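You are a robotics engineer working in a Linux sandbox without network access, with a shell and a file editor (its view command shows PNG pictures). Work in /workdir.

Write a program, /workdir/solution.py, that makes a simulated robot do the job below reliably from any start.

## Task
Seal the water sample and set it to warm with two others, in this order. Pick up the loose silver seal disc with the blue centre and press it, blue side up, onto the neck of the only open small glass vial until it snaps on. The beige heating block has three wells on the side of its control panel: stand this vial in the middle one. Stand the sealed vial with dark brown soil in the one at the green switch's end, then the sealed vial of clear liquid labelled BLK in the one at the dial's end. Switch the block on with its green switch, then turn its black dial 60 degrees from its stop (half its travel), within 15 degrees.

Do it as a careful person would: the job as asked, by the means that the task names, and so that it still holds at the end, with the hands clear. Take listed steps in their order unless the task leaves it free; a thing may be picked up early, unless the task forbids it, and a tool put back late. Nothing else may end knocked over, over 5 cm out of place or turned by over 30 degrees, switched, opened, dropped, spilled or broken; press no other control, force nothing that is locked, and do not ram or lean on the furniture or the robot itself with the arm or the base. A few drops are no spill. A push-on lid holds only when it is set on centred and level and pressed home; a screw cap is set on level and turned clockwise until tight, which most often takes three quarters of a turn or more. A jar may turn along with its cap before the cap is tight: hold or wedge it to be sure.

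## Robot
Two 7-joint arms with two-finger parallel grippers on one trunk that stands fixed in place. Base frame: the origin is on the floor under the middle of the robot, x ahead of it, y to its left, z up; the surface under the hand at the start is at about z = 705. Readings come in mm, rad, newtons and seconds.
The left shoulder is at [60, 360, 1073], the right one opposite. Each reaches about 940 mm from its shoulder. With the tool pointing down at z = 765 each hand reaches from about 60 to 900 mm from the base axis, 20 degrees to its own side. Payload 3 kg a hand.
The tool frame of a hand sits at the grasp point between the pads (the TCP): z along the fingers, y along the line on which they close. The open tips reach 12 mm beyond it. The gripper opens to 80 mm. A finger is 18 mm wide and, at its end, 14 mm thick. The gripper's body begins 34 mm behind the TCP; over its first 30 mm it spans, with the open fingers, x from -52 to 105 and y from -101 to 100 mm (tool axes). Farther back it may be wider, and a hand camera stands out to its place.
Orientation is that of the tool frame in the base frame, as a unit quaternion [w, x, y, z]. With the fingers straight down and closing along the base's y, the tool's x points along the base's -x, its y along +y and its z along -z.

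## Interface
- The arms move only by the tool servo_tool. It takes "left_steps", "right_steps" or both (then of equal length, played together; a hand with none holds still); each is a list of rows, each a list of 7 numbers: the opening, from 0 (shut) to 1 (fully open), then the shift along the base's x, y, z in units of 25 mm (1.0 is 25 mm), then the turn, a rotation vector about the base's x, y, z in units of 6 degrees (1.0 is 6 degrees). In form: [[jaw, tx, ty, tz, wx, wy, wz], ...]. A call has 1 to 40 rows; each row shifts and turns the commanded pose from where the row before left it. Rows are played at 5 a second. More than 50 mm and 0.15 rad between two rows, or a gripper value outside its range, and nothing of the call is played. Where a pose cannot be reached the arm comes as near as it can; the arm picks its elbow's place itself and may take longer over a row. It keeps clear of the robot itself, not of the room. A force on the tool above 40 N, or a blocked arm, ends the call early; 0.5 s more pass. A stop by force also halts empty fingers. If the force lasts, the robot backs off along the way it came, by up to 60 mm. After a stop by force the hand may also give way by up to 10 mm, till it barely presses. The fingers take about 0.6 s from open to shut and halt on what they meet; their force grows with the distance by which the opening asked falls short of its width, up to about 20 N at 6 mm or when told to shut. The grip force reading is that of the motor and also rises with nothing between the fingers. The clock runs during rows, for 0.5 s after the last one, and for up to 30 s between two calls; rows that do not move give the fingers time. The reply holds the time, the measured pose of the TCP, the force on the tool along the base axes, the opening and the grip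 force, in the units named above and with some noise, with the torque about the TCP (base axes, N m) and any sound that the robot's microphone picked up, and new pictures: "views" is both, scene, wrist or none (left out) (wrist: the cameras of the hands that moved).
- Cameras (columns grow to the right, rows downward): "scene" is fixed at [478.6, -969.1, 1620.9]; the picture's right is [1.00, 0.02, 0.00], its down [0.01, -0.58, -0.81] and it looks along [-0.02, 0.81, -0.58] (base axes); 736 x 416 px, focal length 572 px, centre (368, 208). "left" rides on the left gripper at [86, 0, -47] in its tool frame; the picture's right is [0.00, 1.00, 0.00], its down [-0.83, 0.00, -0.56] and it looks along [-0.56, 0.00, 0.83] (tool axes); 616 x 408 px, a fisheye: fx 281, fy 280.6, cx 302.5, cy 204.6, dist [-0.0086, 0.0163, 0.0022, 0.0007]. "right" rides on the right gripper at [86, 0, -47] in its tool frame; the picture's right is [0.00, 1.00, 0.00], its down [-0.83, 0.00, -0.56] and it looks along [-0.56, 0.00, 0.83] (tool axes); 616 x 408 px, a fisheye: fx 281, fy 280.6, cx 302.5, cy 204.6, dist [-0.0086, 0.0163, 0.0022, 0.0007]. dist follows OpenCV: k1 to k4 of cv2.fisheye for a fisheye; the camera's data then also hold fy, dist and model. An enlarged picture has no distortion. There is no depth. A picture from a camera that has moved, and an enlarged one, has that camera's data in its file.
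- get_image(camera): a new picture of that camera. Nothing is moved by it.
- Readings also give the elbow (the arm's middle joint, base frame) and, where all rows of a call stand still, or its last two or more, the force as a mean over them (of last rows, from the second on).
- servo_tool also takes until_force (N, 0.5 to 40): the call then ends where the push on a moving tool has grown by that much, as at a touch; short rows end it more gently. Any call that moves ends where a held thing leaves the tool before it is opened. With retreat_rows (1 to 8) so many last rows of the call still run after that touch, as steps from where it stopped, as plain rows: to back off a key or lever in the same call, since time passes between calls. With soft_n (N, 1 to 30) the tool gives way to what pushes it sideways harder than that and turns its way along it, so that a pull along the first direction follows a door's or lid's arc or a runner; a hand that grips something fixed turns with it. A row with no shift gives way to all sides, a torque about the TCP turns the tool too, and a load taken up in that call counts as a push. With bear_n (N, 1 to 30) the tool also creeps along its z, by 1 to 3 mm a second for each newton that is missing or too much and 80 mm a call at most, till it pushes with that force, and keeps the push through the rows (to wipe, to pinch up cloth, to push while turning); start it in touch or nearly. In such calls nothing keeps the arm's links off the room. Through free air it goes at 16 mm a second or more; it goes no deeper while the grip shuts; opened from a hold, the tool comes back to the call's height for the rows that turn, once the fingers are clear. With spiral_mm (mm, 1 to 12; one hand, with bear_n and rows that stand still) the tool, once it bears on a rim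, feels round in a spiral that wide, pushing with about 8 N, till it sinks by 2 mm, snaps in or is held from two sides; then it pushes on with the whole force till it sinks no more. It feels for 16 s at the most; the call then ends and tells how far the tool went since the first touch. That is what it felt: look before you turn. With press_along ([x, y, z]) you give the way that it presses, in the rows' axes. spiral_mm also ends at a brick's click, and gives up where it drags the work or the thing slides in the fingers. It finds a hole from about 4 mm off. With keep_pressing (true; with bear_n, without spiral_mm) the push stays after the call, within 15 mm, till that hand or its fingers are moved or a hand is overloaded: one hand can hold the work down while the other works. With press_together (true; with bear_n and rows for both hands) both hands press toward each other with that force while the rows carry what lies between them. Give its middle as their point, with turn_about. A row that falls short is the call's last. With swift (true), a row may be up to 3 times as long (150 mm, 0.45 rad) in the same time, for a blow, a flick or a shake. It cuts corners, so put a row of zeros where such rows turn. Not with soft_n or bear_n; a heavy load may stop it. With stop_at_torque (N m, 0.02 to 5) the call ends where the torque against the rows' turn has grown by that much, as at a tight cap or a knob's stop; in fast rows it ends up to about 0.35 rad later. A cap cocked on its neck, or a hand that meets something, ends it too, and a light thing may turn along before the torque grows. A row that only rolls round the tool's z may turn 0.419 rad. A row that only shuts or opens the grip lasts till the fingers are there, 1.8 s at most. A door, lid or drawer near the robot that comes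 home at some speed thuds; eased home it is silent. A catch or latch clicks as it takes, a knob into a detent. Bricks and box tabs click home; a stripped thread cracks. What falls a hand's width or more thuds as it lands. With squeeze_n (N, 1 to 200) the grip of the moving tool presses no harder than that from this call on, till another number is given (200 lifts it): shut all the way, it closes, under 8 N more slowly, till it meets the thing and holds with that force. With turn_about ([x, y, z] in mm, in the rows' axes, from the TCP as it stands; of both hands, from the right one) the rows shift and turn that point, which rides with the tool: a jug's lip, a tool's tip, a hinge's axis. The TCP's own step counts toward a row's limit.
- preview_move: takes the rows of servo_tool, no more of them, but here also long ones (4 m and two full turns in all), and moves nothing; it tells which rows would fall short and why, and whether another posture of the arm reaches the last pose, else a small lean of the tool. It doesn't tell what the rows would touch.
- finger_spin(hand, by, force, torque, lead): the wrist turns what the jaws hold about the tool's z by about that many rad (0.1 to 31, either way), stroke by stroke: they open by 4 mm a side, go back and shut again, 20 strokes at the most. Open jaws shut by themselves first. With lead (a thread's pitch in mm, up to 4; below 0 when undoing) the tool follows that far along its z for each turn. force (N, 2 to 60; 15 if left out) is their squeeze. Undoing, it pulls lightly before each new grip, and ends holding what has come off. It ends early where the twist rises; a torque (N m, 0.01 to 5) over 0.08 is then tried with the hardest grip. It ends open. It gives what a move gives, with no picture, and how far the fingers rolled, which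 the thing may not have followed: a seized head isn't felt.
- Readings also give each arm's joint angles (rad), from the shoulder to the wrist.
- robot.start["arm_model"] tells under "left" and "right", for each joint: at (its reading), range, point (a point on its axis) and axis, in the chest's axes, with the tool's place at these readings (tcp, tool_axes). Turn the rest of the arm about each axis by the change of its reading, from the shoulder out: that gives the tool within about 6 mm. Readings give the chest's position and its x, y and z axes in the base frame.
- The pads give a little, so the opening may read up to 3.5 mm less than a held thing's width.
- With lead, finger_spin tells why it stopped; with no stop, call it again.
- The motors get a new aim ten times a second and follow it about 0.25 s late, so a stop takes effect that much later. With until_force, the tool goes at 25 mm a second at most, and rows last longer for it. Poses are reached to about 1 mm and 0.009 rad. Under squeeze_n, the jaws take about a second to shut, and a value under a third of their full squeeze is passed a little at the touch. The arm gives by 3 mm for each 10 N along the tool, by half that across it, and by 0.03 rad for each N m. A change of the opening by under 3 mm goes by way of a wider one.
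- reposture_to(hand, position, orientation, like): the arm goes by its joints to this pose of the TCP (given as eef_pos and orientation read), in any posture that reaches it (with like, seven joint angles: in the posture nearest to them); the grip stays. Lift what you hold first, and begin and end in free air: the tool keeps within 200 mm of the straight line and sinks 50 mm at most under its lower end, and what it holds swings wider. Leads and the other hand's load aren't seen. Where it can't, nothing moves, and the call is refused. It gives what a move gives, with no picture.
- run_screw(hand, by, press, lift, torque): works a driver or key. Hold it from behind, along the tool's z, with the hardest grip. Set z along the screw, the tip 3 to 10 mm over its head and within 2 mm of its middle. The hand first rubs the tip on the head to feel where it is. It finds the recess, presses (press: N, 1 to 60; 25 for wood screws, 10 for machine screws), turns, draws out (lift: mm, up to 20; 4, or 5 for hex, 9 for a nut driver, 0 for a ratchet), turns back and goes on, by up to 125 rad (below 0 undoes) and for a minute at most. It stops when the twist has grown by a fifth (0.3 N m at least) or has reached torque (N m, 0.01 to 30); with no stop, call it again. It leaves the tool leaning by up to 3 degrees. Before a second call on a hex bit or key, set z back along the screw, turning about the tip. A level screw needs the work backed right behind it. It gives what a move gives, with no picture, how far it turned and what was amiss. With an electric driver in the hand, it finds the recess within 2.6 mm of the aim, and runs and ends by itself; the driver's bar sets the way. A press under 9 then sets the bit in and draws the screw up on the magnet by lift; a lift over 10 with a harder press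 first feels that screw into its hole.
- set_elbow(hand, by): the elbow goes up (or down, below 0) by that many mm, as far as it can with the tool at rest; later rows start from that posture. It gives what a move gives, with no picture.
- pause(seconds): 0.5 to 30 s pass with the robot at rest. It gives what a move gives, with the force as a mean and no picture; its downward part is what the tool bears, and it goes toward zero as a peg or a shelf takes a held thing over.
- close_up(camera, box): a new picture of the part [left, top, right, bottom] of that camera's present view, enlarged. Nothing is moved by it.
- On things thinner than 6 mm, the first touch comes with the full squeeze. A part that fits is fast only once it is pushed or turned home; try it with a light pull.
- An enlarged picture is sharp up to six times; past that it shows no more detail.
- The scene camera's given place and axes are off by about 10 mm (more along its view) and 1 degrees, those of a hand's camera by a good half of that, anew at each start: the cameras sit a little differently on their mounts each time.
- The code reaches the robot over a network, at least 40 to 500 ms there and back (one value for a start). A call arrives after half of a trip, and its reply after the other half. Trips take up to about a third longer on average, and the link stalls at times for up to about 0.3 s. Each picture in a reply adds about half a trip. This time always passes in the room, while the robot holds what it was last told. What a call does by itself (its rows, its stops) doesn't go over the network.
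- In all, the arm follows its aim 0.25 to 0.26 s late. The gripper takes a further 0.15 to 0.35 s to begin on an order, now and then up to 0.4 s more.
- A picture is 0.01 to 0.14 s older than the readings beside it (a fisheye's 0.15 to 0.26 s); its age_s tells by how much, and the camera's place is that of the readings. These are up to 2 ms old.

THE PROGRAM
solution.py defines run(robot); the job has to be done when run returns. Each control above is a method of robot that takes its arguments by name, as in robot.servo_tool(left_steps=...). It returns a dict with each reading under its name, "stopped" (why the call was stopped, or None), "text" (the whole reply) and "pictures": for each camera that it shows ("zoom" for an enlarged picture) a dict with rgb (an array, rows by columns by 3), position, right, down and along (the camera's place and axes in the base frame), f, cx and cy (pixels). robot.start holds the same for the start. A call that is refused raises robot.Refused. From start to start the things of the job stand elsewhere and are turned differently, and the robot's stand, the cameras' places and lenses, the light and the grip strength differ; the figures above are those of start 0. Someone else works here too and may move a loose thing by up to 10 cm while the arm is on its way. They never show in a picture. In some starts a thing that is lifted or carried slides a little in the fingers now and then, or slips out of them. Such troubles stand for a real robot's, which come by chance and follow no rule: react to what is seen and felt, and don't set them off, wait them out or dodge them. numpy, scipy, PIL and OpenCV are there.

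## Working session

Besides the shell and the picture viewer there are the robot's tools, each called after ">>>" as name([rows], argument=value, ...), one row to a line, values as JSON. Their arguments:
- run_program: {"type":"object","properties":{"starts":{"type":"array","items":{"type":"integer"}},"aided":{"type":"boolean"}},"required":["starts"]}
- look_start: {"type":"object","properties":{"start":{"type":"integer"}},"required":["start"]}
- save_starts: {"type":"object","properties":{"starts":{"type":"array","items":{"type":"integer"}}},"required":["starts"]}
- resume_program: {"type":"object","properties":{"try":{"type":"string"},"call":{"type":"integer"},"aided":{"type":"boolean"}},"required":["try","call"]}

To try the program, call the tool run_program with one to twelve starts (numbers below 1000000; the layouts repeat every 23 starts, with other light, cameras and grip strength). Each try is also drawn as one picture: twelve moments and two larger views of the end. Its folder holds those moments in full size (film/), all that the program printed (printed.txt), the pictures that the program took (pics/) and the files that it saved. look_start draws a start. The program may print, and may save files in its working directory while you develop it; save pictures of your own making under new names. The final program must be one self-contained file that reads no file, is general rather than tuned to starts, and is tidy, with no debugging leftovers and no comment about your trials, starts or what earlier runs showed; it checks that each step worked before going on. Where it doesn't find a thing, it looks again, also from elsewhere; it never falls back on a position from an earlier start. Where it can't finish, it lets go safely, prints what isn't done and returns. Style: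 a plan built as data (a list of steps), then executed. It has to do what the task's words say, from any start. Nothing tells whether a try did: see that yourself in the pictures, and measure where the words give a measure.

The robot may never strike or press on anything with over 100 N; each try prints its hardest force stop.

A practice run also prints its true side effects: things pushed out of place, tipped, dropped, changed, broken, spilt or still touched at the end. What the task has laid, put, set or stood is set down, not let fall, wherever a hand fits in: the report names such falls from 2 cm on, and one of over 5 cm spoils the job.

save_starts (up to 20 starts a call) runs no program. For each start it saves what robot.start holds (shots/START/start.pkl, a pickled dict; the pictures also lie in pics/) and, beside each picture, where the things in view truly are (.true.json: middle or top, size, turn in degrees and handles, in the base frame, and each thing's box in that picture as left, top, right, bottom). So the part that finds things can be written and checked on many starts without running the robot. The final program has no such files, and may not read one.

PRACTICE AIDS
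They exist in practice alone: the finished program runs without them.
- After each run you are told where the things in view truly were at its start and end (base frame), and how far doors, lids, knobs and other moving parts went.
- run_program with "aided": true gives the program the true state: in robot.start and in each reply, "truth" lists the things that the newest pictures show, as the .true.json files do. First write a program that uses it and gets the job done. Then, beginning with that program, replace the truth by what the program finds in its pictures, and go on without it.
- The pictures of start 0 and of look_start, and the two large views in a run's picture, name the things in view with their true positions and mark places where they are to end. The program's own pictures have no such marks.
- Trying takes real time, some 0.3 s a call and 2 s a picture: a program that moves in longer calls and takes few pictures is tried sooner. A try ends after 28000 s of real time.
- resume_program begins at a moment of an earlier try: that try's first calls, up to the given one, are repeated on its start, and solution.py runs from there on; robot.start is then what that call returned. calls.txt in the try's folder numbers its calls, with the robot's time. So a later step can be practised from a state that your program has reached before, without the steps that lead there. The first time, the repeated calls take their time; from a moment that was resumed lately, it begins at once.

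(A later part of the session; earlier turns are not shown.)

View /workdir/tmp/a.png

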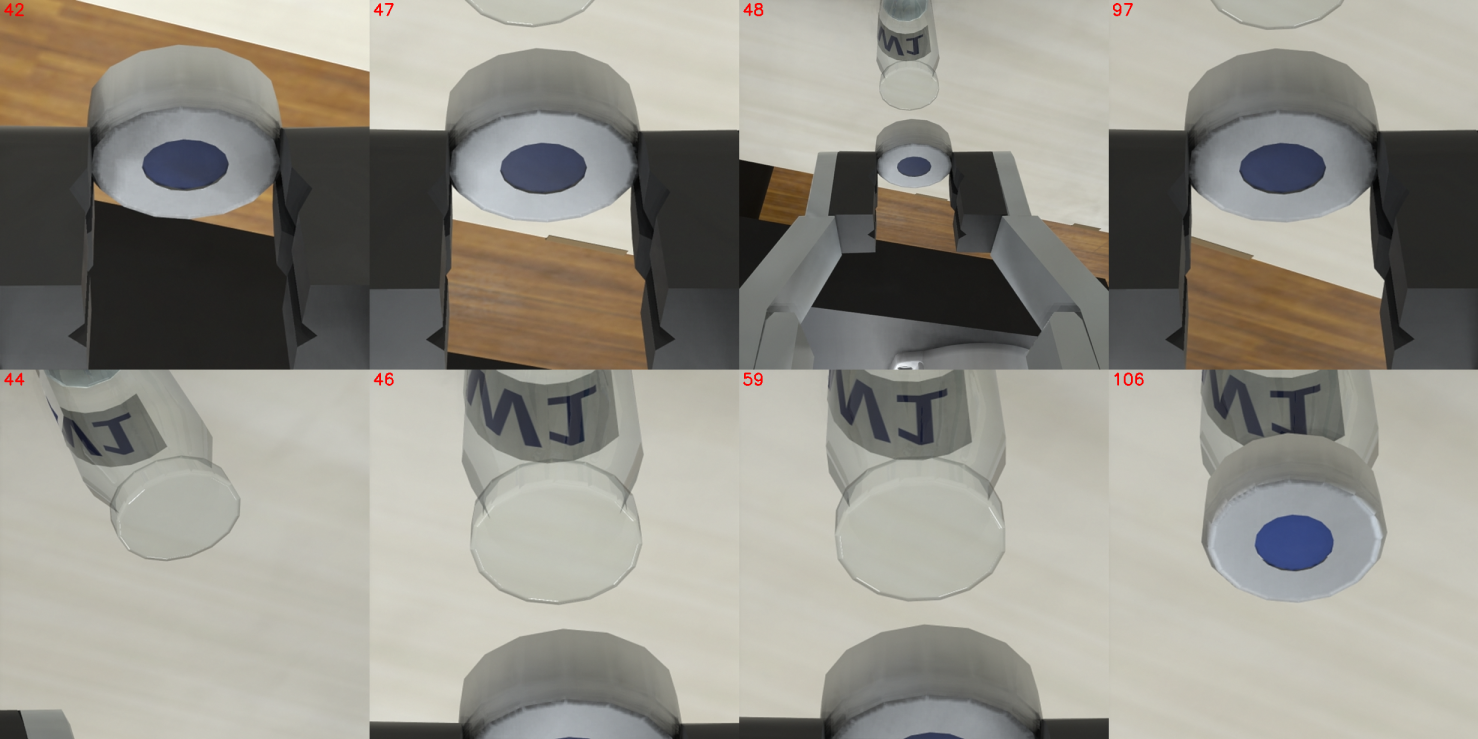

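```bash
cd /workdir && cat build.sh && wc src/*.py && cat src/a_vision.py
```

```text
cd /workdir; if [ "$1" = final ]; then cat src/a_vision.py src/b_arm.py src/c_job.py > solution.py; else cat src/a_vision.py src/b_arm.py src/c_job.py src/z_debug.py > solution.py; fi; python3 -c "import solution" && wc -l solution.py
  472  2837 22934 src/a_vision.py
  181   914  8213 src/b_arm.py
  469  2569 21967 src/c_job.py
   50   322  2820 src/z_debug.py
 1172  6642 55934 total
"""Seal the water vial, stand three vials in the heating block, switch it on and set its dial."""
import cv2
import numpy as np
from scipy.optimize import least_squares, minimize
from scipy.spatial.transform import Rotation

UP = np.array([0.0, 0.0, 1.0])

# Sizes of the things (mm); heights count from the bench.
BENCH_GUESS = 705.0
DOT_RISE, DOT_RADIUS, DOT_RECESS = 1.1, 4.43, 0.15
VIAL_RADIUS, RIM_RADIUS, RIM_TOP, LIP_HEIGHT = 11.5, 9.42, 75.0, 3.75
SEALED_TOP = RIM_TOP + DOT_RISE
BLOCK_TOP, WELL_DEPTH, WELL_RADIUS, WELL_PITCH = 122.0, 36.0, 13.0, 42.0

# Places on the heating block, from the mouth of the middle front well: x to the rear, y to the switch's end.
WELLS = np.array([[x, y, 0.0] for x in (0, WELL_PITCH) for y in (0, WELL_PITCH, -WELL_PITCH)])
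SWITCH, DIAL, DISPLAY = np.array([[-89.0, 72, -79], [-83, -60, -80], [-73, 12, -68]])
PANEL_IN, PANEL_UP = np.array([[0.766, 0, -0.643], [0.643, 0, 0.766]])


def unit(v):
    v = np.asarray(v, float)
    return v / np.linalg.norm(v, axis=-1, keepdims=True)


def apart(a, b):
    return float(np.hypot(a[0] - b[0], a[1] - b[1]))


def turned(rotvec):
    return Rotation.from_rotvec(rotvec).as_matrix()


def level_circle(centre, radius, count=48):
    angle = np.arange(count) * 2 * np.pi / count
    return np.asarray(centre, float) + radius * np.c_[np.cos(angle), np.sin(angle), 0 * angle]


class Camera:
    """The geometry of a picture. `mount` is the hand camera's shared mounting error: shift (3) and turn (3)."""

    def __init__(self, picture, mount):
        self.picture, self.mount = picture, mount
        self.height, self.width = np.shape(picture["rgb"])[:2]
        self.fisheye = picture.get("model") == "fisheye"
        self.focal = np.array([picture["f"], picture.get("fy", picture["f"])], float)
        self.centre = np.array([picture["cx"], picture["cy"]], float)
        self.given_axes = np.array([picture["right"], picture["down"], picture["along"]], float)

    @property
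    def position(self):
        return np.asarray(self.picture["position"], float) + self.mount[:3] @ self.given_axes

    @property
    def axes(self):
        return turned(self.mount[3:6]) @ self.given_axes

    def _distortion(self, angle):
        return np.polyval(np.r_[np.asarray(self.picture["dist"])[::-1], 1.0], angle ** 2)

    def project(self, points):
        p = (np.asarray(points, float) - self.position) @ self.axes.T
        if not self.fisheye:
            return p[..., :2] / np.maximum(p[..., 2:], 1e-3) * self.focal + self.centre
        r = np.maximum(np.hypot(p[..., 0], p[..., 1]), 1e-9)
        angle = np.arctan2(r, p[..., 2])
        return p[..., :2] * (angle * self._distortion(angle) / r)[..., None] * self.focal + self.centre

    def rays(self, pixels):
        xy = (np.asarray(pixels, float) - self.centre) / self.focal
        if not self.fisheye:
            return unit(np.concatenate([xy, np.ones_like(xy[..., :1])], -1)) @ self.axes
        r = np.maximum(np.linalg.norm(xy, axis=-1, keepdims=True), 1e-9)
        angle = r
        for _ in range(8):
            angle = r / self._distortion(angle)
        return np.concatenate([xy / r * np.sin(angle), np.cos(angle)], -1) @ self.axes

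    def on_plane(self, pixels, point, normal=UP):
        rays = self.rays(pixels)
        reach = (np.asarray(point, float) - self.position) @ normal / (rays @ normal)
        return self.position + rays * reach[..., None]

    def at_height(self, pixels, z):
        return self.on_plane(pixels, z * UP)

    def shows(self, points, margin=4):
        uv = self.project(points)
        inside = np.all((uv > margin) & (uv < np.array([self.width, self.height]) - margin), -1)
        if self.fisheye:
            inside &= np.linalg.norm(uv - self.centre, axis=-1) < self.width / 2 - 12 - margin
        return inside

    def shows_past_fingers(self, points):
        return self.shows(points) & (self.project(points)[..., 1] < 0.65 * self.height)


class View(Camera):
    """A picture, its colours scaled so that the bench is white."""

    def __init__(self, picture, mount, white=None):
        super().__init__(picture, mount)
        rgb = np.asarray(picture["rgb"], np.float32)
        if white is None:
            light = rgb.sum(2)
            white = np.median(rgb[light >= np.percentile(light, 55)], axis=0)
        self.white = np.maximum(white, 1.0)
        self.rgb = (rgb / self.white).astype(np.float32)
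        self.grey = self.rgb.mean(2)

    def sample(self, image, points):
        """The image's values where the given points of the room appear."""
        uv = self.project(points).astype(np.float32)
        flat = uv.reshape(-1, 2)
        flat = np.pad(flat, ((0, -len(flat) % 512), (0, 0))).reshape(-1, 512, 2)
        values = cv2.remap(image, flat, None, cv2.INTER_LINEAR, borderMode=cv2.BORDER_REPLICATE)
        return values.reshape(-1, *image.shape[2:])[:uv[..., 0].size].reshape(uv.shape[:-1] + image.shape[2:])


def blue_dots(view):
    """Pixels and areas of the round blue spots that lie on a pale ring."""
    excess = view.rgb[..., 2] - view.rgb[..., :2].mean(2)
    blueness = cv2.GaussianBlur(excess, (0, 0), 0.7) / (cv2.GaussianBlur(view.grey, (0, 0), 0.7) + 0.08)
    count, labels, stats, _ = cv2.connectedComponentsWithStats((blueness > 0.42).astype(np.uint8))
    found = []
    for i in range(1, count):
        x, y, w, h, area = stats[i]
        if area < 6 or area < 0.4 * w * h or min(x, y) < 2 or x + w > view.width - 2 or y + h > view.height - 2:
            continue
        rows, columns = np.nonzero(labels[y:y + h, x:x + w] == i)
        pixels = np.c_[columns + x, rows + y]
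        values = excess[pixels[:, 1], pixels[:, 0]]
        peak = np.percentile(values, 80)
        weight = np.clip(values, 0.5 * peak, 0.85 * peak) - 0.45 * peak
        middle = weight @ pixels / weight.sum()
        spread, directions = np.linalg.eigh(np.cov(pixels.T) + np.eye(2) / 12)
        angle = np.arange(16) * np.pi / 8
        ring = middle + (np.c_[np.cos(angle), np.sin(angle)] * (3.2 * np.sqrt(spread) + 0.5)) @ directions.T
        ring = np.clip(np.rint(ring).astype(int), 0, [view.width - 1, view.height - 1])
        pale = (blueness[ring[:, 1], ring[:, 0]] < 0.35) & (view.grey[ring[:, 1], ring[:, 0]] > 0.22)
        if peak > 0.12 and spread[1] < 9 * spread[0] and pale.mean() > 0.7:
            found.append((middle, float(area)))
    return found


def meeting_point(origins, rays):
    across = np.eye(3) - rays[:, :, None] * rays[:, None, :]
    return np.linalg.solve(across.sum(0) + 1e-9 * np.eye(3), np.einsum("nij,nj->i", across, origins))


def match_dots(views, spots, heights, tolerance):
    """Group the spots of several views into dots at the given heights: a list of (place, sightings)."""
    sightings = [(i, pixel, area) for i, found in enumerate(spots) for pixel, area in found]
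    if not sightings:
        return []
    owner = np.array([s[0] for s in sightings])
    areas = np.array([s[2] for s in sightings])
    origins = np.array([views[i].position for i in owner])
    rays = np.array([views[i].rays(pixel) for i, pixel, _ in sightings])
    groups = []
    for z in heights:
        reach = (z - origins[:, 2]) / np.minimum(rays[:, 2], -1e-6)
        places = origins + rays * reach[:, None]
        size = areas / (np.pi * (DOT_RADIUS * views[0].focal[0] / reach) ** 2 * np.abs(rays[:, 2]))
        usable = (rays[:, 2] < -0.35) & (size > 0.4) & (size < 3.0)
        for seed in np.nonzero(usable)[0]:
            gap = np.where(usable, np.linalg.norm(places - places[seed], axis=1), np.inf)
            nearest = (np.argmin(np.where(owner == i, gap, np.inf)) for i in np.unique(owner[gap < tolerance]))
            members = np.array(list(nearest))
            if len(members) > 1:
                groups.append((len(members) - places[members].std(0).sum() / tolerance, members))
    dots, taken = [], np.zeros(len(sightings), bool)
    for _, members in sorted(groups, key=lambda group: -group[0]):
        if not taken[members].any():
            taken[members] = True
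            dots.append((meeting_point(origins[members], rays[members]),
                         [(views[owner[k]], sightings[k][1]) for k in members]))
    return dots


def adjust_mount(dots, mount):
    """Bundle adjustment: set `mount` so that all views agree on the dots. Gives the typical error in pixels."""
    def errors(x):
        mount[:] = x[:6]
        places = x[6:].reshape(-1, 3)
        misses = [view.project(place) - pixel for place, (_, seen) in zip(places, dots) for view, pixel in seen]
        return np.r_[np.ravel(misses), x[:3] / 40, x[3:6] / 0.07]

    x = np.r_[mount, np.ravel([place for place, _ in dots])]
    scale = np.r_[1, 1, 1, 0.003, 0.003, 0.003, np.ones(len(x) - 6)]
    for loss, width in (("soft_l1", 1.5), ("cauchy", 0.5)):
        x = least_squares(errors, x, loss=loss, f_scale=width, x_scale=scale, max_nfev=30).x
    return float(np.median(np.abs(errors(x)[:-6])))


def calibrate(views, mount):
    """Find the camera's mounting error from the blue dots. Gives the typical error in pixels."""
    spots = [blue_dots(view) for view in views]
    heights = BENCH_GUESS + np.r_[DOT_RISE, SEALED_TOP + 2, -15, 15, SEALED_TOP - 15, SEALED_TOP + 15]
    error = np.inf
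    for tolerance, least_views in ((22.0, 3), (7.0, 2)):
        dots = [dot for dot in match_dots(views, spots, heights, tolerance) if len(dot[1]) >= least_views]
        if len(dots) < 3:
            return np.inf
        error = adjust_mount(dots, mount)
        heights = np.arange(BENCH_GUESS - 24, BENCH_GUESS + 106, 4.0)
    return error


def dot_pose(view, expected, normal=UP):
    """Centre and normal of the blue dot nearest to `expected` in an enlarged picture, from its outline."""
    spots = blue_dots(view)
    distance = np.linalg.norm(expected - view.position)
    full = np.pi * (DOT_RADIUS * view.focal[0] / distance) ** 2
    spots = [pixel for pixel, area in spots if 0.15 * full < area < 4 * full]
    if not spots:
        return None
    pixel = min(spots, key=lambda p: np.linalg.norm(p - view.project(expected)))
    excess = cv2.GaussianBlur(view.rgb[..., 2] - view.rgb[..., :2].mean(2), (0, 0), 0.8)
    angle = np.arange(96) * 2 * np.pi / 96
    spokes = np.c_[np.cos(angle), np.sin(angle)]
    radii = np.arange(0, 2.2 * np.sqrt(full / np.pi) + 6, 0.5)
    profile = cv2.remap(excess, (pixel + spokes[:, None] * radii[:, None]).astype(np.float32), None, cv2.INTER_LINEAR)
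    inner = np.median(profile[:, :len(radii) // 8])
    first = np.maximum(np.argmax(profile < 0.5 * inner, axis=1), 1)
    spoke = np.arange(len(spokes))
    half = (inner + np.median(profile[spoke, np.minimum(first + 12, len(radii) - 1)])) / 2
    first = np.maximum(np.argmax(profile < half, axis=1), 1)
    before, after = profile[spoke, first - 1], profile[spoke, first]
    edge = radii[first - 1] + 0.5 * (before - half) / np.maximum(before - after, 1e-6)
    rays = view.rays(pixel + spokes * edge[:, None])
    sideways = np.linalg.svd(np.asarray(normal, float)[None])[2][1:]

    def errors(x):
        n = unit(normal + x[3:] @ sideways)
        spans = [np.linalg.norm(view.position - c + rays * ((c - view.position) @ n / (rays @ n))[:, None], axis=1)
                 for c in (x[:3], x[:3] - DOT_RECESS * n)]
        return np.r_[np.maximum(*spans) - DOT_RADIUS, 0.1 * x[3:]]

    guess = view.position + view.rays(pixel) * distance
    fit = least_squares(errors, np.r_[guess, 0, 0], loss="soft_l1", f_scale=0.1, x_scale=[1, 1, 1, 0.1, 0.1])
    if np.percentile(np.abs(fit.fun), 85) > 0.15:
        return None
    return fit.x[:3], unit(normal + fit.x[3:] @ sideways)


def level_grid(centre, half_size, step):
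    along = np.arange(-half_size, half_size + step / 2, step)
    x, y = np.meshgrid(along, along, indexing="ij")
    return np.asarray(centre, float) + np.stack([x, y, 0 * x], -1)


def blurred(image, width):
    return cv2.GaussianBlur(image, (0, 0), width)


def trace_circles(view, centres, radius, span, response):
    """Rays through the points near level circles where `response` of the radial profile peaks."""
    spokes = level_circle(np.zeros(3), 1.0, len(centres))
    offsets = np.arange(-span - 0.8, span + 0.8, 0.05)
    points = centres[:, None] + spokes[:, None] * (radius + offsets)[:, None]
    strength = response(view.sample(np.log(view.grey + 0.03), points))[:, 16:-16]
    best = points[np.arange(len(spokes)), 16 + np.argmax(strength, axis=1)]
    clear = (strength.max(1) > 0.012) & view.shows(best)
    return unit(best - view.position), clear


def across(profiles, width):
    return cv2.GaussianBlur(profiles, (0, 1), width / 0.05)


def dark_line(profiles):
    return across(profiles, 0.6) - across(profiles, 0.12)


def dark_inside(profiles):
    smooth = across(profiles, 0.12)
    return np.roll(smooth, -6, 1) - np.roll(smooth, 6, 1)


def radial_errors(origin, rays, centres, radius):
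    points = origin + rays * ((centres[:, 2] - origin[2]) / rays[:, 2])[:, None]
    return np.linalg.norm(points - centres, axis=1) - radius


def lip_drops(view, rim):
    """The outline of a vial's lip is its top edge on the far side and its lower edge on the near side."""
    near = level_circle(np.zeros(3), 1.0, 64) @ (view.position - rim) > 0
    return np.outer(near, -LIP_HEIGHT * UP)


def find_rim(view, guess, reach):
    """The top of an open vial within `reach` of `guess`, at that height, in a slanted enlarged picture."""
    step = 0.2
    grid = level_grid(guess, reach + RIM_RADIUS + 5, step)
    flat = view.sample(blurred(np.log(view.grey + 0.03), 0.8), grid)
    line = blurred(np.clip(blurred(flat, 0.7 / step) - flat, -0.02, 0.04) * view.shows(grid), 0.25 / step)
    outline = level_circle(guess, RIM_RADIUS, 64) + lip_drops(view, guess)
    outline = np.rint((view.at_height(view.project(outline), guess[2]) - guess)[:, :2] / step).astype(int)
    edge = np.abs(outline).max()
    size = len(grid) - 2 * edge
    score = np.mean([line[edge + i:edge + i + size, edge + j:edge + j + size] for i, j in outline], axis=0)
    i, j = np.unravel_index(np.argmax(score), score.shape)
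    return refine_rim([view], grid[edge + i, edge + j], 0.3)


def refine_rim(views, rim, height_doubt):
    """Fit the lip's outline in all the views. None if too little of it is there."""
    height = rim[2]
    for span in (1.6, 0.7):
        traces = []
        for view in views:
            drops = lip_drops(view, rim)
            rays, clear = trace_circles(view, rim + drops, RIM_RADIUS, span, dark_line)
            traces.append((view.position, rays[clear], drops[clear]))

        def errors(x):
            misses = [radial_errors(origin, rays, x + drops, RIM_RADIUS) for origin, rays, drops in traces]
            return np.r_[np.concatenate(misses), 0.1 * (x[2] - height) / height_doubt]

        fit = least_squares(errors, rim, loss="cauchy", f_scale=0.2)
        rim = fit.x
    return rim if np.sum(np.abs(fit.fun) < 0.25) > 0.62 * 64 * len(views) else None


def bare_bench(view):
    """1 where the picture shows smooth bench of its usual colour, else 0."""
    rgb = blurred(view.rgb, 1.2)
    grey = rgb.mean(2) + 0.02
    tint = np.maximum(np.abs(rgb[..., 2] - rgb[..., 0] + 0.02 * grey), np.abs(rgb[..., 1] - rgb[..., ::2].mean(2)))
    busy = blurred(np.abs(np.log(grey) - blurred(np.log(grey), 2.5)), 1.2)
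    return ((tint < 0.08 * grey) & (grey > 0.45) & (busy < 0.016)).astype(np.float32)


class Scene:
    """What a set of wide pictures tells about the bench."""

    def __init__(self, views, bench):
        self.views, self.bench = views, bench
        self.bare = [bare_bench(view) for view in views]
        heights = bench + np.arange(-20, 110, 4.0)
        self.dots = [place for place, _ in match_dots(views, [blue_dots(view) for view in views], heights, 6.0)]

    def blocked(self, points):
        """True where the points are in view, but no view sees the bench through them."""
        shown = [view.shows_past_fingers(points) for view in self.views]
        free = [seen & (view.sample(bare, points) > 0.5) for view, bare, seen in zip(self.views, self.bare, shown)]
        return np.any(shown, axis=0) & ~np.any(free, axis=0)

    def hemmed_in(self, place):
        """The share of the bench close round a place that is covered, as by a rack."""
        return float(self.blocked(level_circle([place[0], place[1], self.bench], 25)).mean())

    def brownness(self, place):
        """How much redder than blue the lower half of a standing vial is: above 0 for soil, below for water."""
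        column = np.array([place[0], place[1], self.bench]) + np.outer(np.arange(2.0, 44, 3), UP)
        values = []
        for view in self.views:
            sight = unit(column[0] - view.position)
            if view.shows_past_fingers(column).all() and sight[2] > -0.975:
                patch = column[:, None] + np.outer(np.arange(-6, 7, 3), unit(np.cross(sight, UP)))
                red, _, blue = view.sample(blurred(view.rgb, 0.8), patch).T
                values.append(np.percentile((red - blue) / (red + blue + 0.05), [40, 88]).sum())
        return float(np.median(values)) if values else None

    def open_vials(self, centre, half_size):
        """Likely places of an open vial of water, best first: a bluish, busy column without a dot."""
        grid = level_grid([centre[0], centre[1], self.bench], half_size, 3.0)
        column = grid[:, :, None] + np.outer([6.0, 16, 26, 36, 48], UP)
        total, count = np.zeros(grid.shape[:2]), np.zeros(grid.shape[:2])
        for view in self.views:
            grey = blurred(view.grey, 1.0) + 0.06
            tint = np.clip(blurred(view.rgb[..., 2] - view.rgb[..., 0], 1.0) / grey, -0.1, 0.12)
            busy = np.minimum(np.abs(np.log(grey) - blurred(np.log(grey), 3.0)), 0.06)
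            cue = blurred(tint + 2 * busy, 2.0)
            inside = view.sample(cue, column)
            sight = unit(grid - view.position)
            side = 27 * unit(np.cross(sight, UP) + 1e-9)[:, :, None]
            beside = np.maximum(view.sample(cue, column + side).mean(2), view.sample(cue, column - side).mean(2))
            seen = view.shows_past_fingers(column).all(2) & (sight[..., 2] < -0.55)
            total += seen * ((inside.mean(2) + inside.min(2)) / 2 - beside)
            count += seen
        score = blurred((total / (count + 1)).astype(np.float32), 0.8)
        peaks = (score == cv2.dilate(score, np.ones((13, 13)))) & (score > 0.03)
        return [place for place in grid[peaks][np.argsort(-score[peaks])]
                if all(apart(place, dot) > 20 for dot in self.dots) and self.hemmed_in(place) < 0.4]


def rotation_z(angle):
    return turned(angle * UP)


def find_wells(view, bench):
    """The middle front well's mouth and the block's heading, from the pattern of six dark wells."""
    step = 1.5
    grid = level_grid([*view.at_height(view.centre, bench + BLOCK_TOP)[:2], bench + BLOCK_TOP], 300, step)
    flat = view.sample(np.log(view.grey + 0.05), grid)
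    patch = level_grid(np.zeros(3), 72, step)
    middle = WELLS.mean(0)
    best = (0.0, None, 0.0)
    for heading in np.radians(np.arange(-60, 61, 3)):
        local = patch @ rotation_z(heading) + middle
        gap = np.linalg.norm(local[:, :, None] - WELLS, axis=-1).min(2)
        plate = ((np.abs(local[..., 0] - middle[0]) < 41) & (np.abs(local[..., 1]) < 62)).astype(np.float32)
        pattern = (gap > WELL_RADIUS - 1).astype(np.float32)
        score = cv2.matchTemplate(flat, pattern, cv2.TM_CCOEFF_NORMED, mask=plate)
        score = np.where(np.isfinite(score) & (score <= 1), score, 0)
        i, j = np.unravel_index(np.argmax(score), score.shape)
        if score[i, j] > best[0]:
            half = len(patch) // 2
            best = (score[i, j], grid[i + half, j + half] - rotation_z(heading) @ middle, heading)
    return best[1:] if best[0] > 0.5 else None


def refine_wells(views, mouth, heading, wells=WELLS, spans=(3.0, 1.5, 0.7), shift_only=False):
    """Fit the wells' edges in enlarged pictures. None if too little of them is there."""
    x = start = np.r_[mouth, heading]
    firmness = np.array([0, 0, 5.0, 1000]) if shift_only else np.array([0, 0, 0.05, 0])
    for span in spans:
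        traces = []
        for view in views:
            for well in wells:
                centres = np.tile(x[:3] + rotation_z(x[3]) @ well, (40, 1))
                rays, clear = trace_circles(view, centres, WELL_RADIUS, span, dark_inside)
                traces.append((view.position, rays[clear], well))

        def errors(y):
            misses = [radial_errors(origin, rays, (y[:3] + rotation_z(y[3]) @ well)[None], WELL_RADIUS)
                      for origin, rays, well in traces]
            return np.r_[np.concatenate(misses), firmness * (y - start)]

        fit = least_squares(errors, x, loss="cauchy", f_scale=span / 4, x_scale=[1, 1, 1, 0.02])
        x = fit.x
    return (x[:3], x[3]) if np.sum(np.abs(fit.fun) < 0.3) > 0.4 * 40 * len(traces) else None


def panel_patch(view, centre, heading, half_size, step=0.25):
    """Colours round a point in the panel's slope, with their offsets to the right and up the panel."""
    right, up = level_grid(np.zeros(3), half_size, step)[..., :2].transpose(2, 0, 1)
    turn = rotation_z(heading)
    points = centre + right[..., None] * (turn @ [0, -1, 0]) + up[..., None] * (turn @ PANEL_UP)
    return view.sample(view.rgb, points), right, up, points


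def green_spot(view, centre, heading):
    colours, _, _, points = panel_patch(view, centre, heading, 22, 0.5)
    green = colours[..., 1] > 1.35 * np.maximum(colours[..., 0], colours[..., 2]) + 0.04
    return points[green].mean(0) if 60 < green.sum() * 0.25 < 500 else None


def display_lit(view, centre, heading):
    colours = panel_patch(view, centre, heading, 24, 0.5)[0]
    red = (colours[..., 0] > 0.5) & (colours[..., 0] > 1.8 * colours[..., 1:].max(2))
    return red.sum() * 0.25 > 12


def pointer_angle(view, dial, heading):
    """The angle of the white bar on the black dial, clockwise from straight up (rad)."""
    face = dial - 21 * rotation_z(heading) @ PANEL_IN
    colours, right, up, _ = panel_patch(view, face, heading, 20)
    white = colours.min(2)
    bars = []
    for level in (0.3, 0.45, 0.6, 0.8):
        count, labels, stats, _ = cv2.connectedComponentsWithStats((white > level).astype(np.uint8))
        for i in np.nonzero((stats[:, cv2.CC_STAT_AREA] > 60) & (stats[:, cv2.CC_STAT_AREA] < 500))[0]:
            points = np.c_[right[labels == i], up[labels == i]]
            spread, directions = np.linalg.eigh(np.cov(points.T))
            outward, sideways = points.mean(0) @ directions[:, ::-1]
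            if spread[1] > 5 * spread[0] and 2 < abs(outward) < 11 and abs(sideways) < 5:
                bars.append((white[labels == i].mean(), np.arctan2(*(directions[:, 1] * np.sign(outward)))))
    return float(max(bars)[1]) if bars else None
```

```bash
cd /workdir && cat src/b_arm.py && cat src/z_debug.py
```

```text
FULL_OPENING = 80.0


class Setback(Exception):
    """A step did not go as it should; it may be tried again."""


def attitude(yaw, tilt):
    """Tool axes with the fingers leaning `tilt` degrees from straight down toward `yaw`, the camera on that side."""
    return Rotation.from_euler("ZY", [yaw, -tilt], degrees=True).as_matrix() @ np.diag([1.0, -1.0, -1.0])


def rotvec(matrix):
    return Rotation.from_matrix(matrix).as_rotvec()


def route(start, stops, pace=32.0):
    """Poses (place, axes) from `start` through `stops`, all given as (x, y, z, yaw, tilt), eased at each stop."""
    poses = []
    for a, b in zip([start, *stops], stops):
        a, b = np.asarray(a, float), np.asarray(b, float)
        count = int(1.25 * max(np.linalg.norm((b - a)[:3]) / pace, np.linalg.norm((b - a)[3:]) / 6.0)) + 1
        part = np.arange(1, count + 1) / count
        for p in a + np.outer(0.5 * part + 0.5 * part ** 2 * (3 - 2 * part), b - a):
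            poses.append((p[:3], attitude(*p[3:])))
    return poses


class Linkage:
    """The arm's kinematics, to foresee its posture along a route."""

    def __init__(self, start, hand):
        model = start["arm_model"][hand]
        chest, origin = np.array(start["chest axes"], float), np.array(start["chest position"], float)
        self.at, self.range = np.array(model["at"]), np.array(model["range"])
        self.points, self.axes = np.array(model["point"]) @ chest + origin, unit(model["axis"]) @ chest
        self.tcp, self.tool = np.array(model["tcp"]) @ chest + origin, (np.array(model["tool_axes"]) @ chest).T

    def forward(self, joints):
        turn, shift, points, axes = np.eye(3), np.zeros(3), [], []
        for point, axis, step in zip(self.points, self.axes, turned(self.axes * (joints - self.at)[:, None])):
            points.append(turn @ point + shift)
            axes.append(turn @ axis)
            turn, shift = turn @ step, shift + turn @ (point - step @ point)
        return turn @ self.tcp + shift, turn @ self.tool, np.array(points), np.array(axes)

    def follow(self, joints, poses):
        """Final joints, least room to a joint's limit (rad), largest joint step and the elbow's largest y."""
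        joints = np.array(joints, float)
        room, jerk, elbow = np.inf, 0.0, -np.inf
        for place, tool in poses:
            before = joints
            for _ in range(2):
                tcp, now, points, axes = self.forward(joints)
                jacobian = np.r_[np.cross(axes, tcp - points).T, axes.T]
                joints = joints + np.linalg.lstsq(jacobian, np.r_[place - tcp, rotvec(tool @ now.T)], rcond=None)[0]
            room = min(room, (joints - self.range[:, 0]).min(), (self.range[:, 1] - joints).min())
            jerk, elbow = max(jerk, np.abs(joints - before).max()), max(elbow, points[3, 1])
        return joints, room, jerk, elbow


class Arm:
    """One arm, moved by poses in the base frame."""

    def __init__(self, robot, hand):
        self.robot, self.hand, self.reply = robot, hand, robot.start
        self.opening = min(self.width, FULL_OPENING)
        self.linkage = Linkage(robot.start, hand)

    @property
    def position(self):
        return np.array(self.reply[self.hand + "_eef_pos"], float)

    @property
    def axes(self):
        return Rotation.from_quat(np.roll(self.reply[self.hand + "_orientation"], -1)).as_matrix()

    @property
    def pose(self):
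        """(x, y, z, yaw, tilt)"""
        axes = self.axes
        yaw = (np.degrees(np.arctan2(axes[0, 1], -axes[1, 1])) + 90) % 360 - 90
        return np.r_[self.position, yaw, np.degrees(np.arctan2(axes[2, 0], -axes[2, 2]))]

    @property
    def width(self):
        return float(self.reply[self.hand + "_gripper_width"])

    @property
    def force(self):
        return np.array(self.reply[self.hand + "_ft_force"], float)

    @property
    def joints(self):
        return np.array(self.reply[self.hand + "_joint angles"], float)

    def heard(self, sound):
        return any("heard" in line and sound in line for line in self.reply["text"].splitlines())

    def play(self, steps, rest=0, **options):
        """Play steps of (shift, turn) and then `rest` still rows. Gives why it stopped early, or None."""
        steps = list(steps) + [(np.zeros(3), np.zeros(3))] * rest
        rows = [[self.opening / FULL_OPENING, *(shift / 25).tolist(), *(np.degrees(turn) / 6).tolist()]
                for shift, turn in steps]
        for first in range(0, len(rows), 40):
            self.reply = self.robot.servo_tool(**{self.hand + "_steps": rows[first:first + 40]}, **options)
            if self.reply["stopped"]:
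                return self.reply["stopped"]
        return None

    def travel(self, *stops, pace=32.0):
        """Go through free air by way of the stops (x, y, z, yaw, tilt)."""
        poses = [(self.position, self.axes)] + route(self.pose, stops, pace)
        steps = [(b[0] - a[0], rotvec(b[1] @ a[1].T)) for a, b in zip(poses, poses[1:])]
        stopped = self.play(steps, rest=1)
        if stopped or np.linalg.norm(self.position - poses[-1][0]) > 15:
            raise Setback(f"a move fell short ({stopped})")

    def shift(self, shift=(0, 0, 0), turn=(0, 0, 0), pace=12.0, **options):
        shift, turn = np.asarray(shift, float), np.asarray(turn, float)
        count = int(max(np.linalg.norm(shift) / pace, np.linalg.norm(turn) / 0.07)) + 1
        return self.play([(shift / count, turn / count)] * count, **options)

    def feel(self, shift, force=3.0, pace=4.0, **options):
        """Move until something is touched. Tells whether it was."""
        return self.shift(shift, pace=pace, until_force=force, **options) is not None

    def settle(self, goal, point=(0, 0, 0), tolerance=0.4):
        """Bring a point of the tool to `goal` by small corrections."""
        for _ in range(8):
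            error = goal - self.position - self.axes @ point
            if np.hypot(*error[:2]) < tolerance and abs(error[2]) < 1.2:
                break
            stopped = self.shift(error * (1.0 if np.linalg.norm(error) > 2.5 else 0.6))
            if stopped:
                raise Setback(f"a small move was stopped ({stopped})")

    def grip(self, opening):
        self.opening = float(opening)
        self.play([], rest=4)

    def raise_elbow(self):
        """The highest elbow stays over the line from shoulder to wrist, away from what stands at the side."""
        try:
            self.reply = self.robot.set_elbow(hand=self.hand, by=60)
        except self.robot.Refused:
            pass

    def can_follow(self, *stops):
        _, room, jerk, elbow = self.linkage.follow(self.joints, route(self.pose, stops, 45.0))
        return room > 0.1 and jerk < 0.5 and elbow < self.linkage.points[0, 1] + 10


class Eye:
    """The camera of an arm."""

    def __init__(self, arm):
        self.arm, self.mount = arm, np.zeros(6)
        self.first = arm.robot.start["pictures"][arm.hand]
        self.place = (self.first["position"] - arm.position) @ arm.axes
        self.axes = {name: np.asarray(self.first[name]) @ arm.axes for name in ("right", "down", "along")}
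        self.white = View(self.first, self.mount).white

    def look(self):
        pictures = self.arm.robot.get_image(camera=self.arm.hand)["pictures"]
        return View(pictures[self.arm.hand], self.mount)

    def zoom(self, point, radius):
        """An enlarged picture of what lies within `radius` mm of a point."""
        tool = self.arm.axes
        axes = {name: tool @ axis for name, axis in self.axes.items()}
        camera = Camera(dict(self.first, position=self.arm.position + tool @ self.place, **axes), self.mount)
        half = np.clip(radius * camera.focal[0] / np.linalg.norm(point - camera.position), 45, camera.height / 2 - 1)
        middle = np.clip(camera.project(point), half, np.array([camera.width, camera.height]) - half)
        box = [int(edge) for edge in (*(middle - half), *(middle + half))]
        return View(self.arm.robot.close_up(camera=self.arm.hand, box=box)["pictures"]["zoom"], self.mount, self.white)

    def dot(self, expected, radius=16, normal=UP):
        return dot_pose(self.zoom(expected, radius), expected, normal)


# ---- debug tail
import pickle as _pk, sys as _sys, traceback as _tb
np.set_printoptions(precision=1, suppress=True, linewidth=170)
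_LOG = []; _TXT = []
def _note(*a): _TXT.append(' '.join(str(x) for x in a))
class _Spy:
    def __init__(s, r): s._r = r; s.start = r.start; s.Refused = r.Refused; s.n = 0
    def __getattr__(s, name):
        f = getattr(s._r, name)
        def g(**k):
            s.n += 1
            fr = _sys._getframe(1); chain = []
            while fr and len(chain) < 5:
                if fr.f_code.co_name not in ('play', 'carry_out', '_run0', 'run', 'h', '<listcomp>') and fr.f_code.co_filename == g.__code__.co_filename: chain.append(fr.f_code.co_name)
                fr = fr.f_back
            r = f(**k)
            pics = r.get('pictures') or {}
            _LOG.append(dict(n=s.n, call=name, chain=chain, pic=next(iter(pics.values()), None), reply={a: b for a, b in r.items() if a != 'pictures'}))
            if 'left_eef_pos' in r:
                extra = [l for l in r['text'].split('\n') if 'heard' in l]
                _note(s.n, '<'.join(chain[:3]), 't%.0f' % r['clock'], np.array(r['left_eef_pos']), 'F', np.array(r['left_ft_force']), 'w', r['left_gripper_width'], 'el %.0f' % r['left_elbow'][1], r['stopped'] or '', *extra)
            else: _note(s.n, name, '<'.join(chain[:3]))
            return r
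        return g
def _wrap(owner, name, show):
    get = (lambda n: owner[n]) if isinstance(owner, dict) else (lambda n: getattr(owner, n))
    f = get(name)
    def h(*a, **k):
        r = f(*a, **k); _note('    =', name, show(r, *a)); return r
    if isinstance(owner, dict): owner[name] = h
    else: setattr(owner, name, h)
_G = globals()
_wrap(_G, 'dot_pose', lambda r, *a: r and (r[0].round(2).tolist(), np.degrees(r[1][:2]).round(1).tolist()))
_wrap(_G, 'refine_rim', lambda r, *a: r if r is None else r.round(2).tolist())
_wrap(_G, 'refine_wells', lambda r, *a: r and (r[0].round(2).tolist(), round(float(np.degrees(r[1])), 2)))
_wrap(_G, 'calibrate', lambda r, v, m: (round(r, 2), m[:3], np.degrees(m[3:])))
_wrap(_G, 'pointer_angle', lambda r, *a: r and round(float(np.degrees(r)), 1))
_wrap(Job, 'recognise', lambda r, j, sc, *a: (round(j.bench, 1), {k: j.places[k].round().tolist() for k in r}, [(round(float(d[2]) - j.bench, 1), round(sc.hemmed_in(d), 2), round(sc.brownness(d) or 9, 2)) for d in sc.dots]))
_wrap(Job, 'best_yaw', lambda r, *a: r)
_wrap(Job, 'gauge', lambda r, j: (j.held['dot'].round(2).tolist(), np.degrees(j.held['axis'] - j.held['skew']).round(1).tolist()))
_run0 = run
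_print = print
def print(*a): _print(*a); _note('!!!', *a)
def run(robot):
    try: _run0(_Spy(robot))
    except Exception: print(_tb.format_exc()[-900:])
    finally:
        open('trace.txt', 'w').write('\n'.join(_TXT) + '\n'); _pk.dump(_LOG, open('log.pkl', 'wb'))
```

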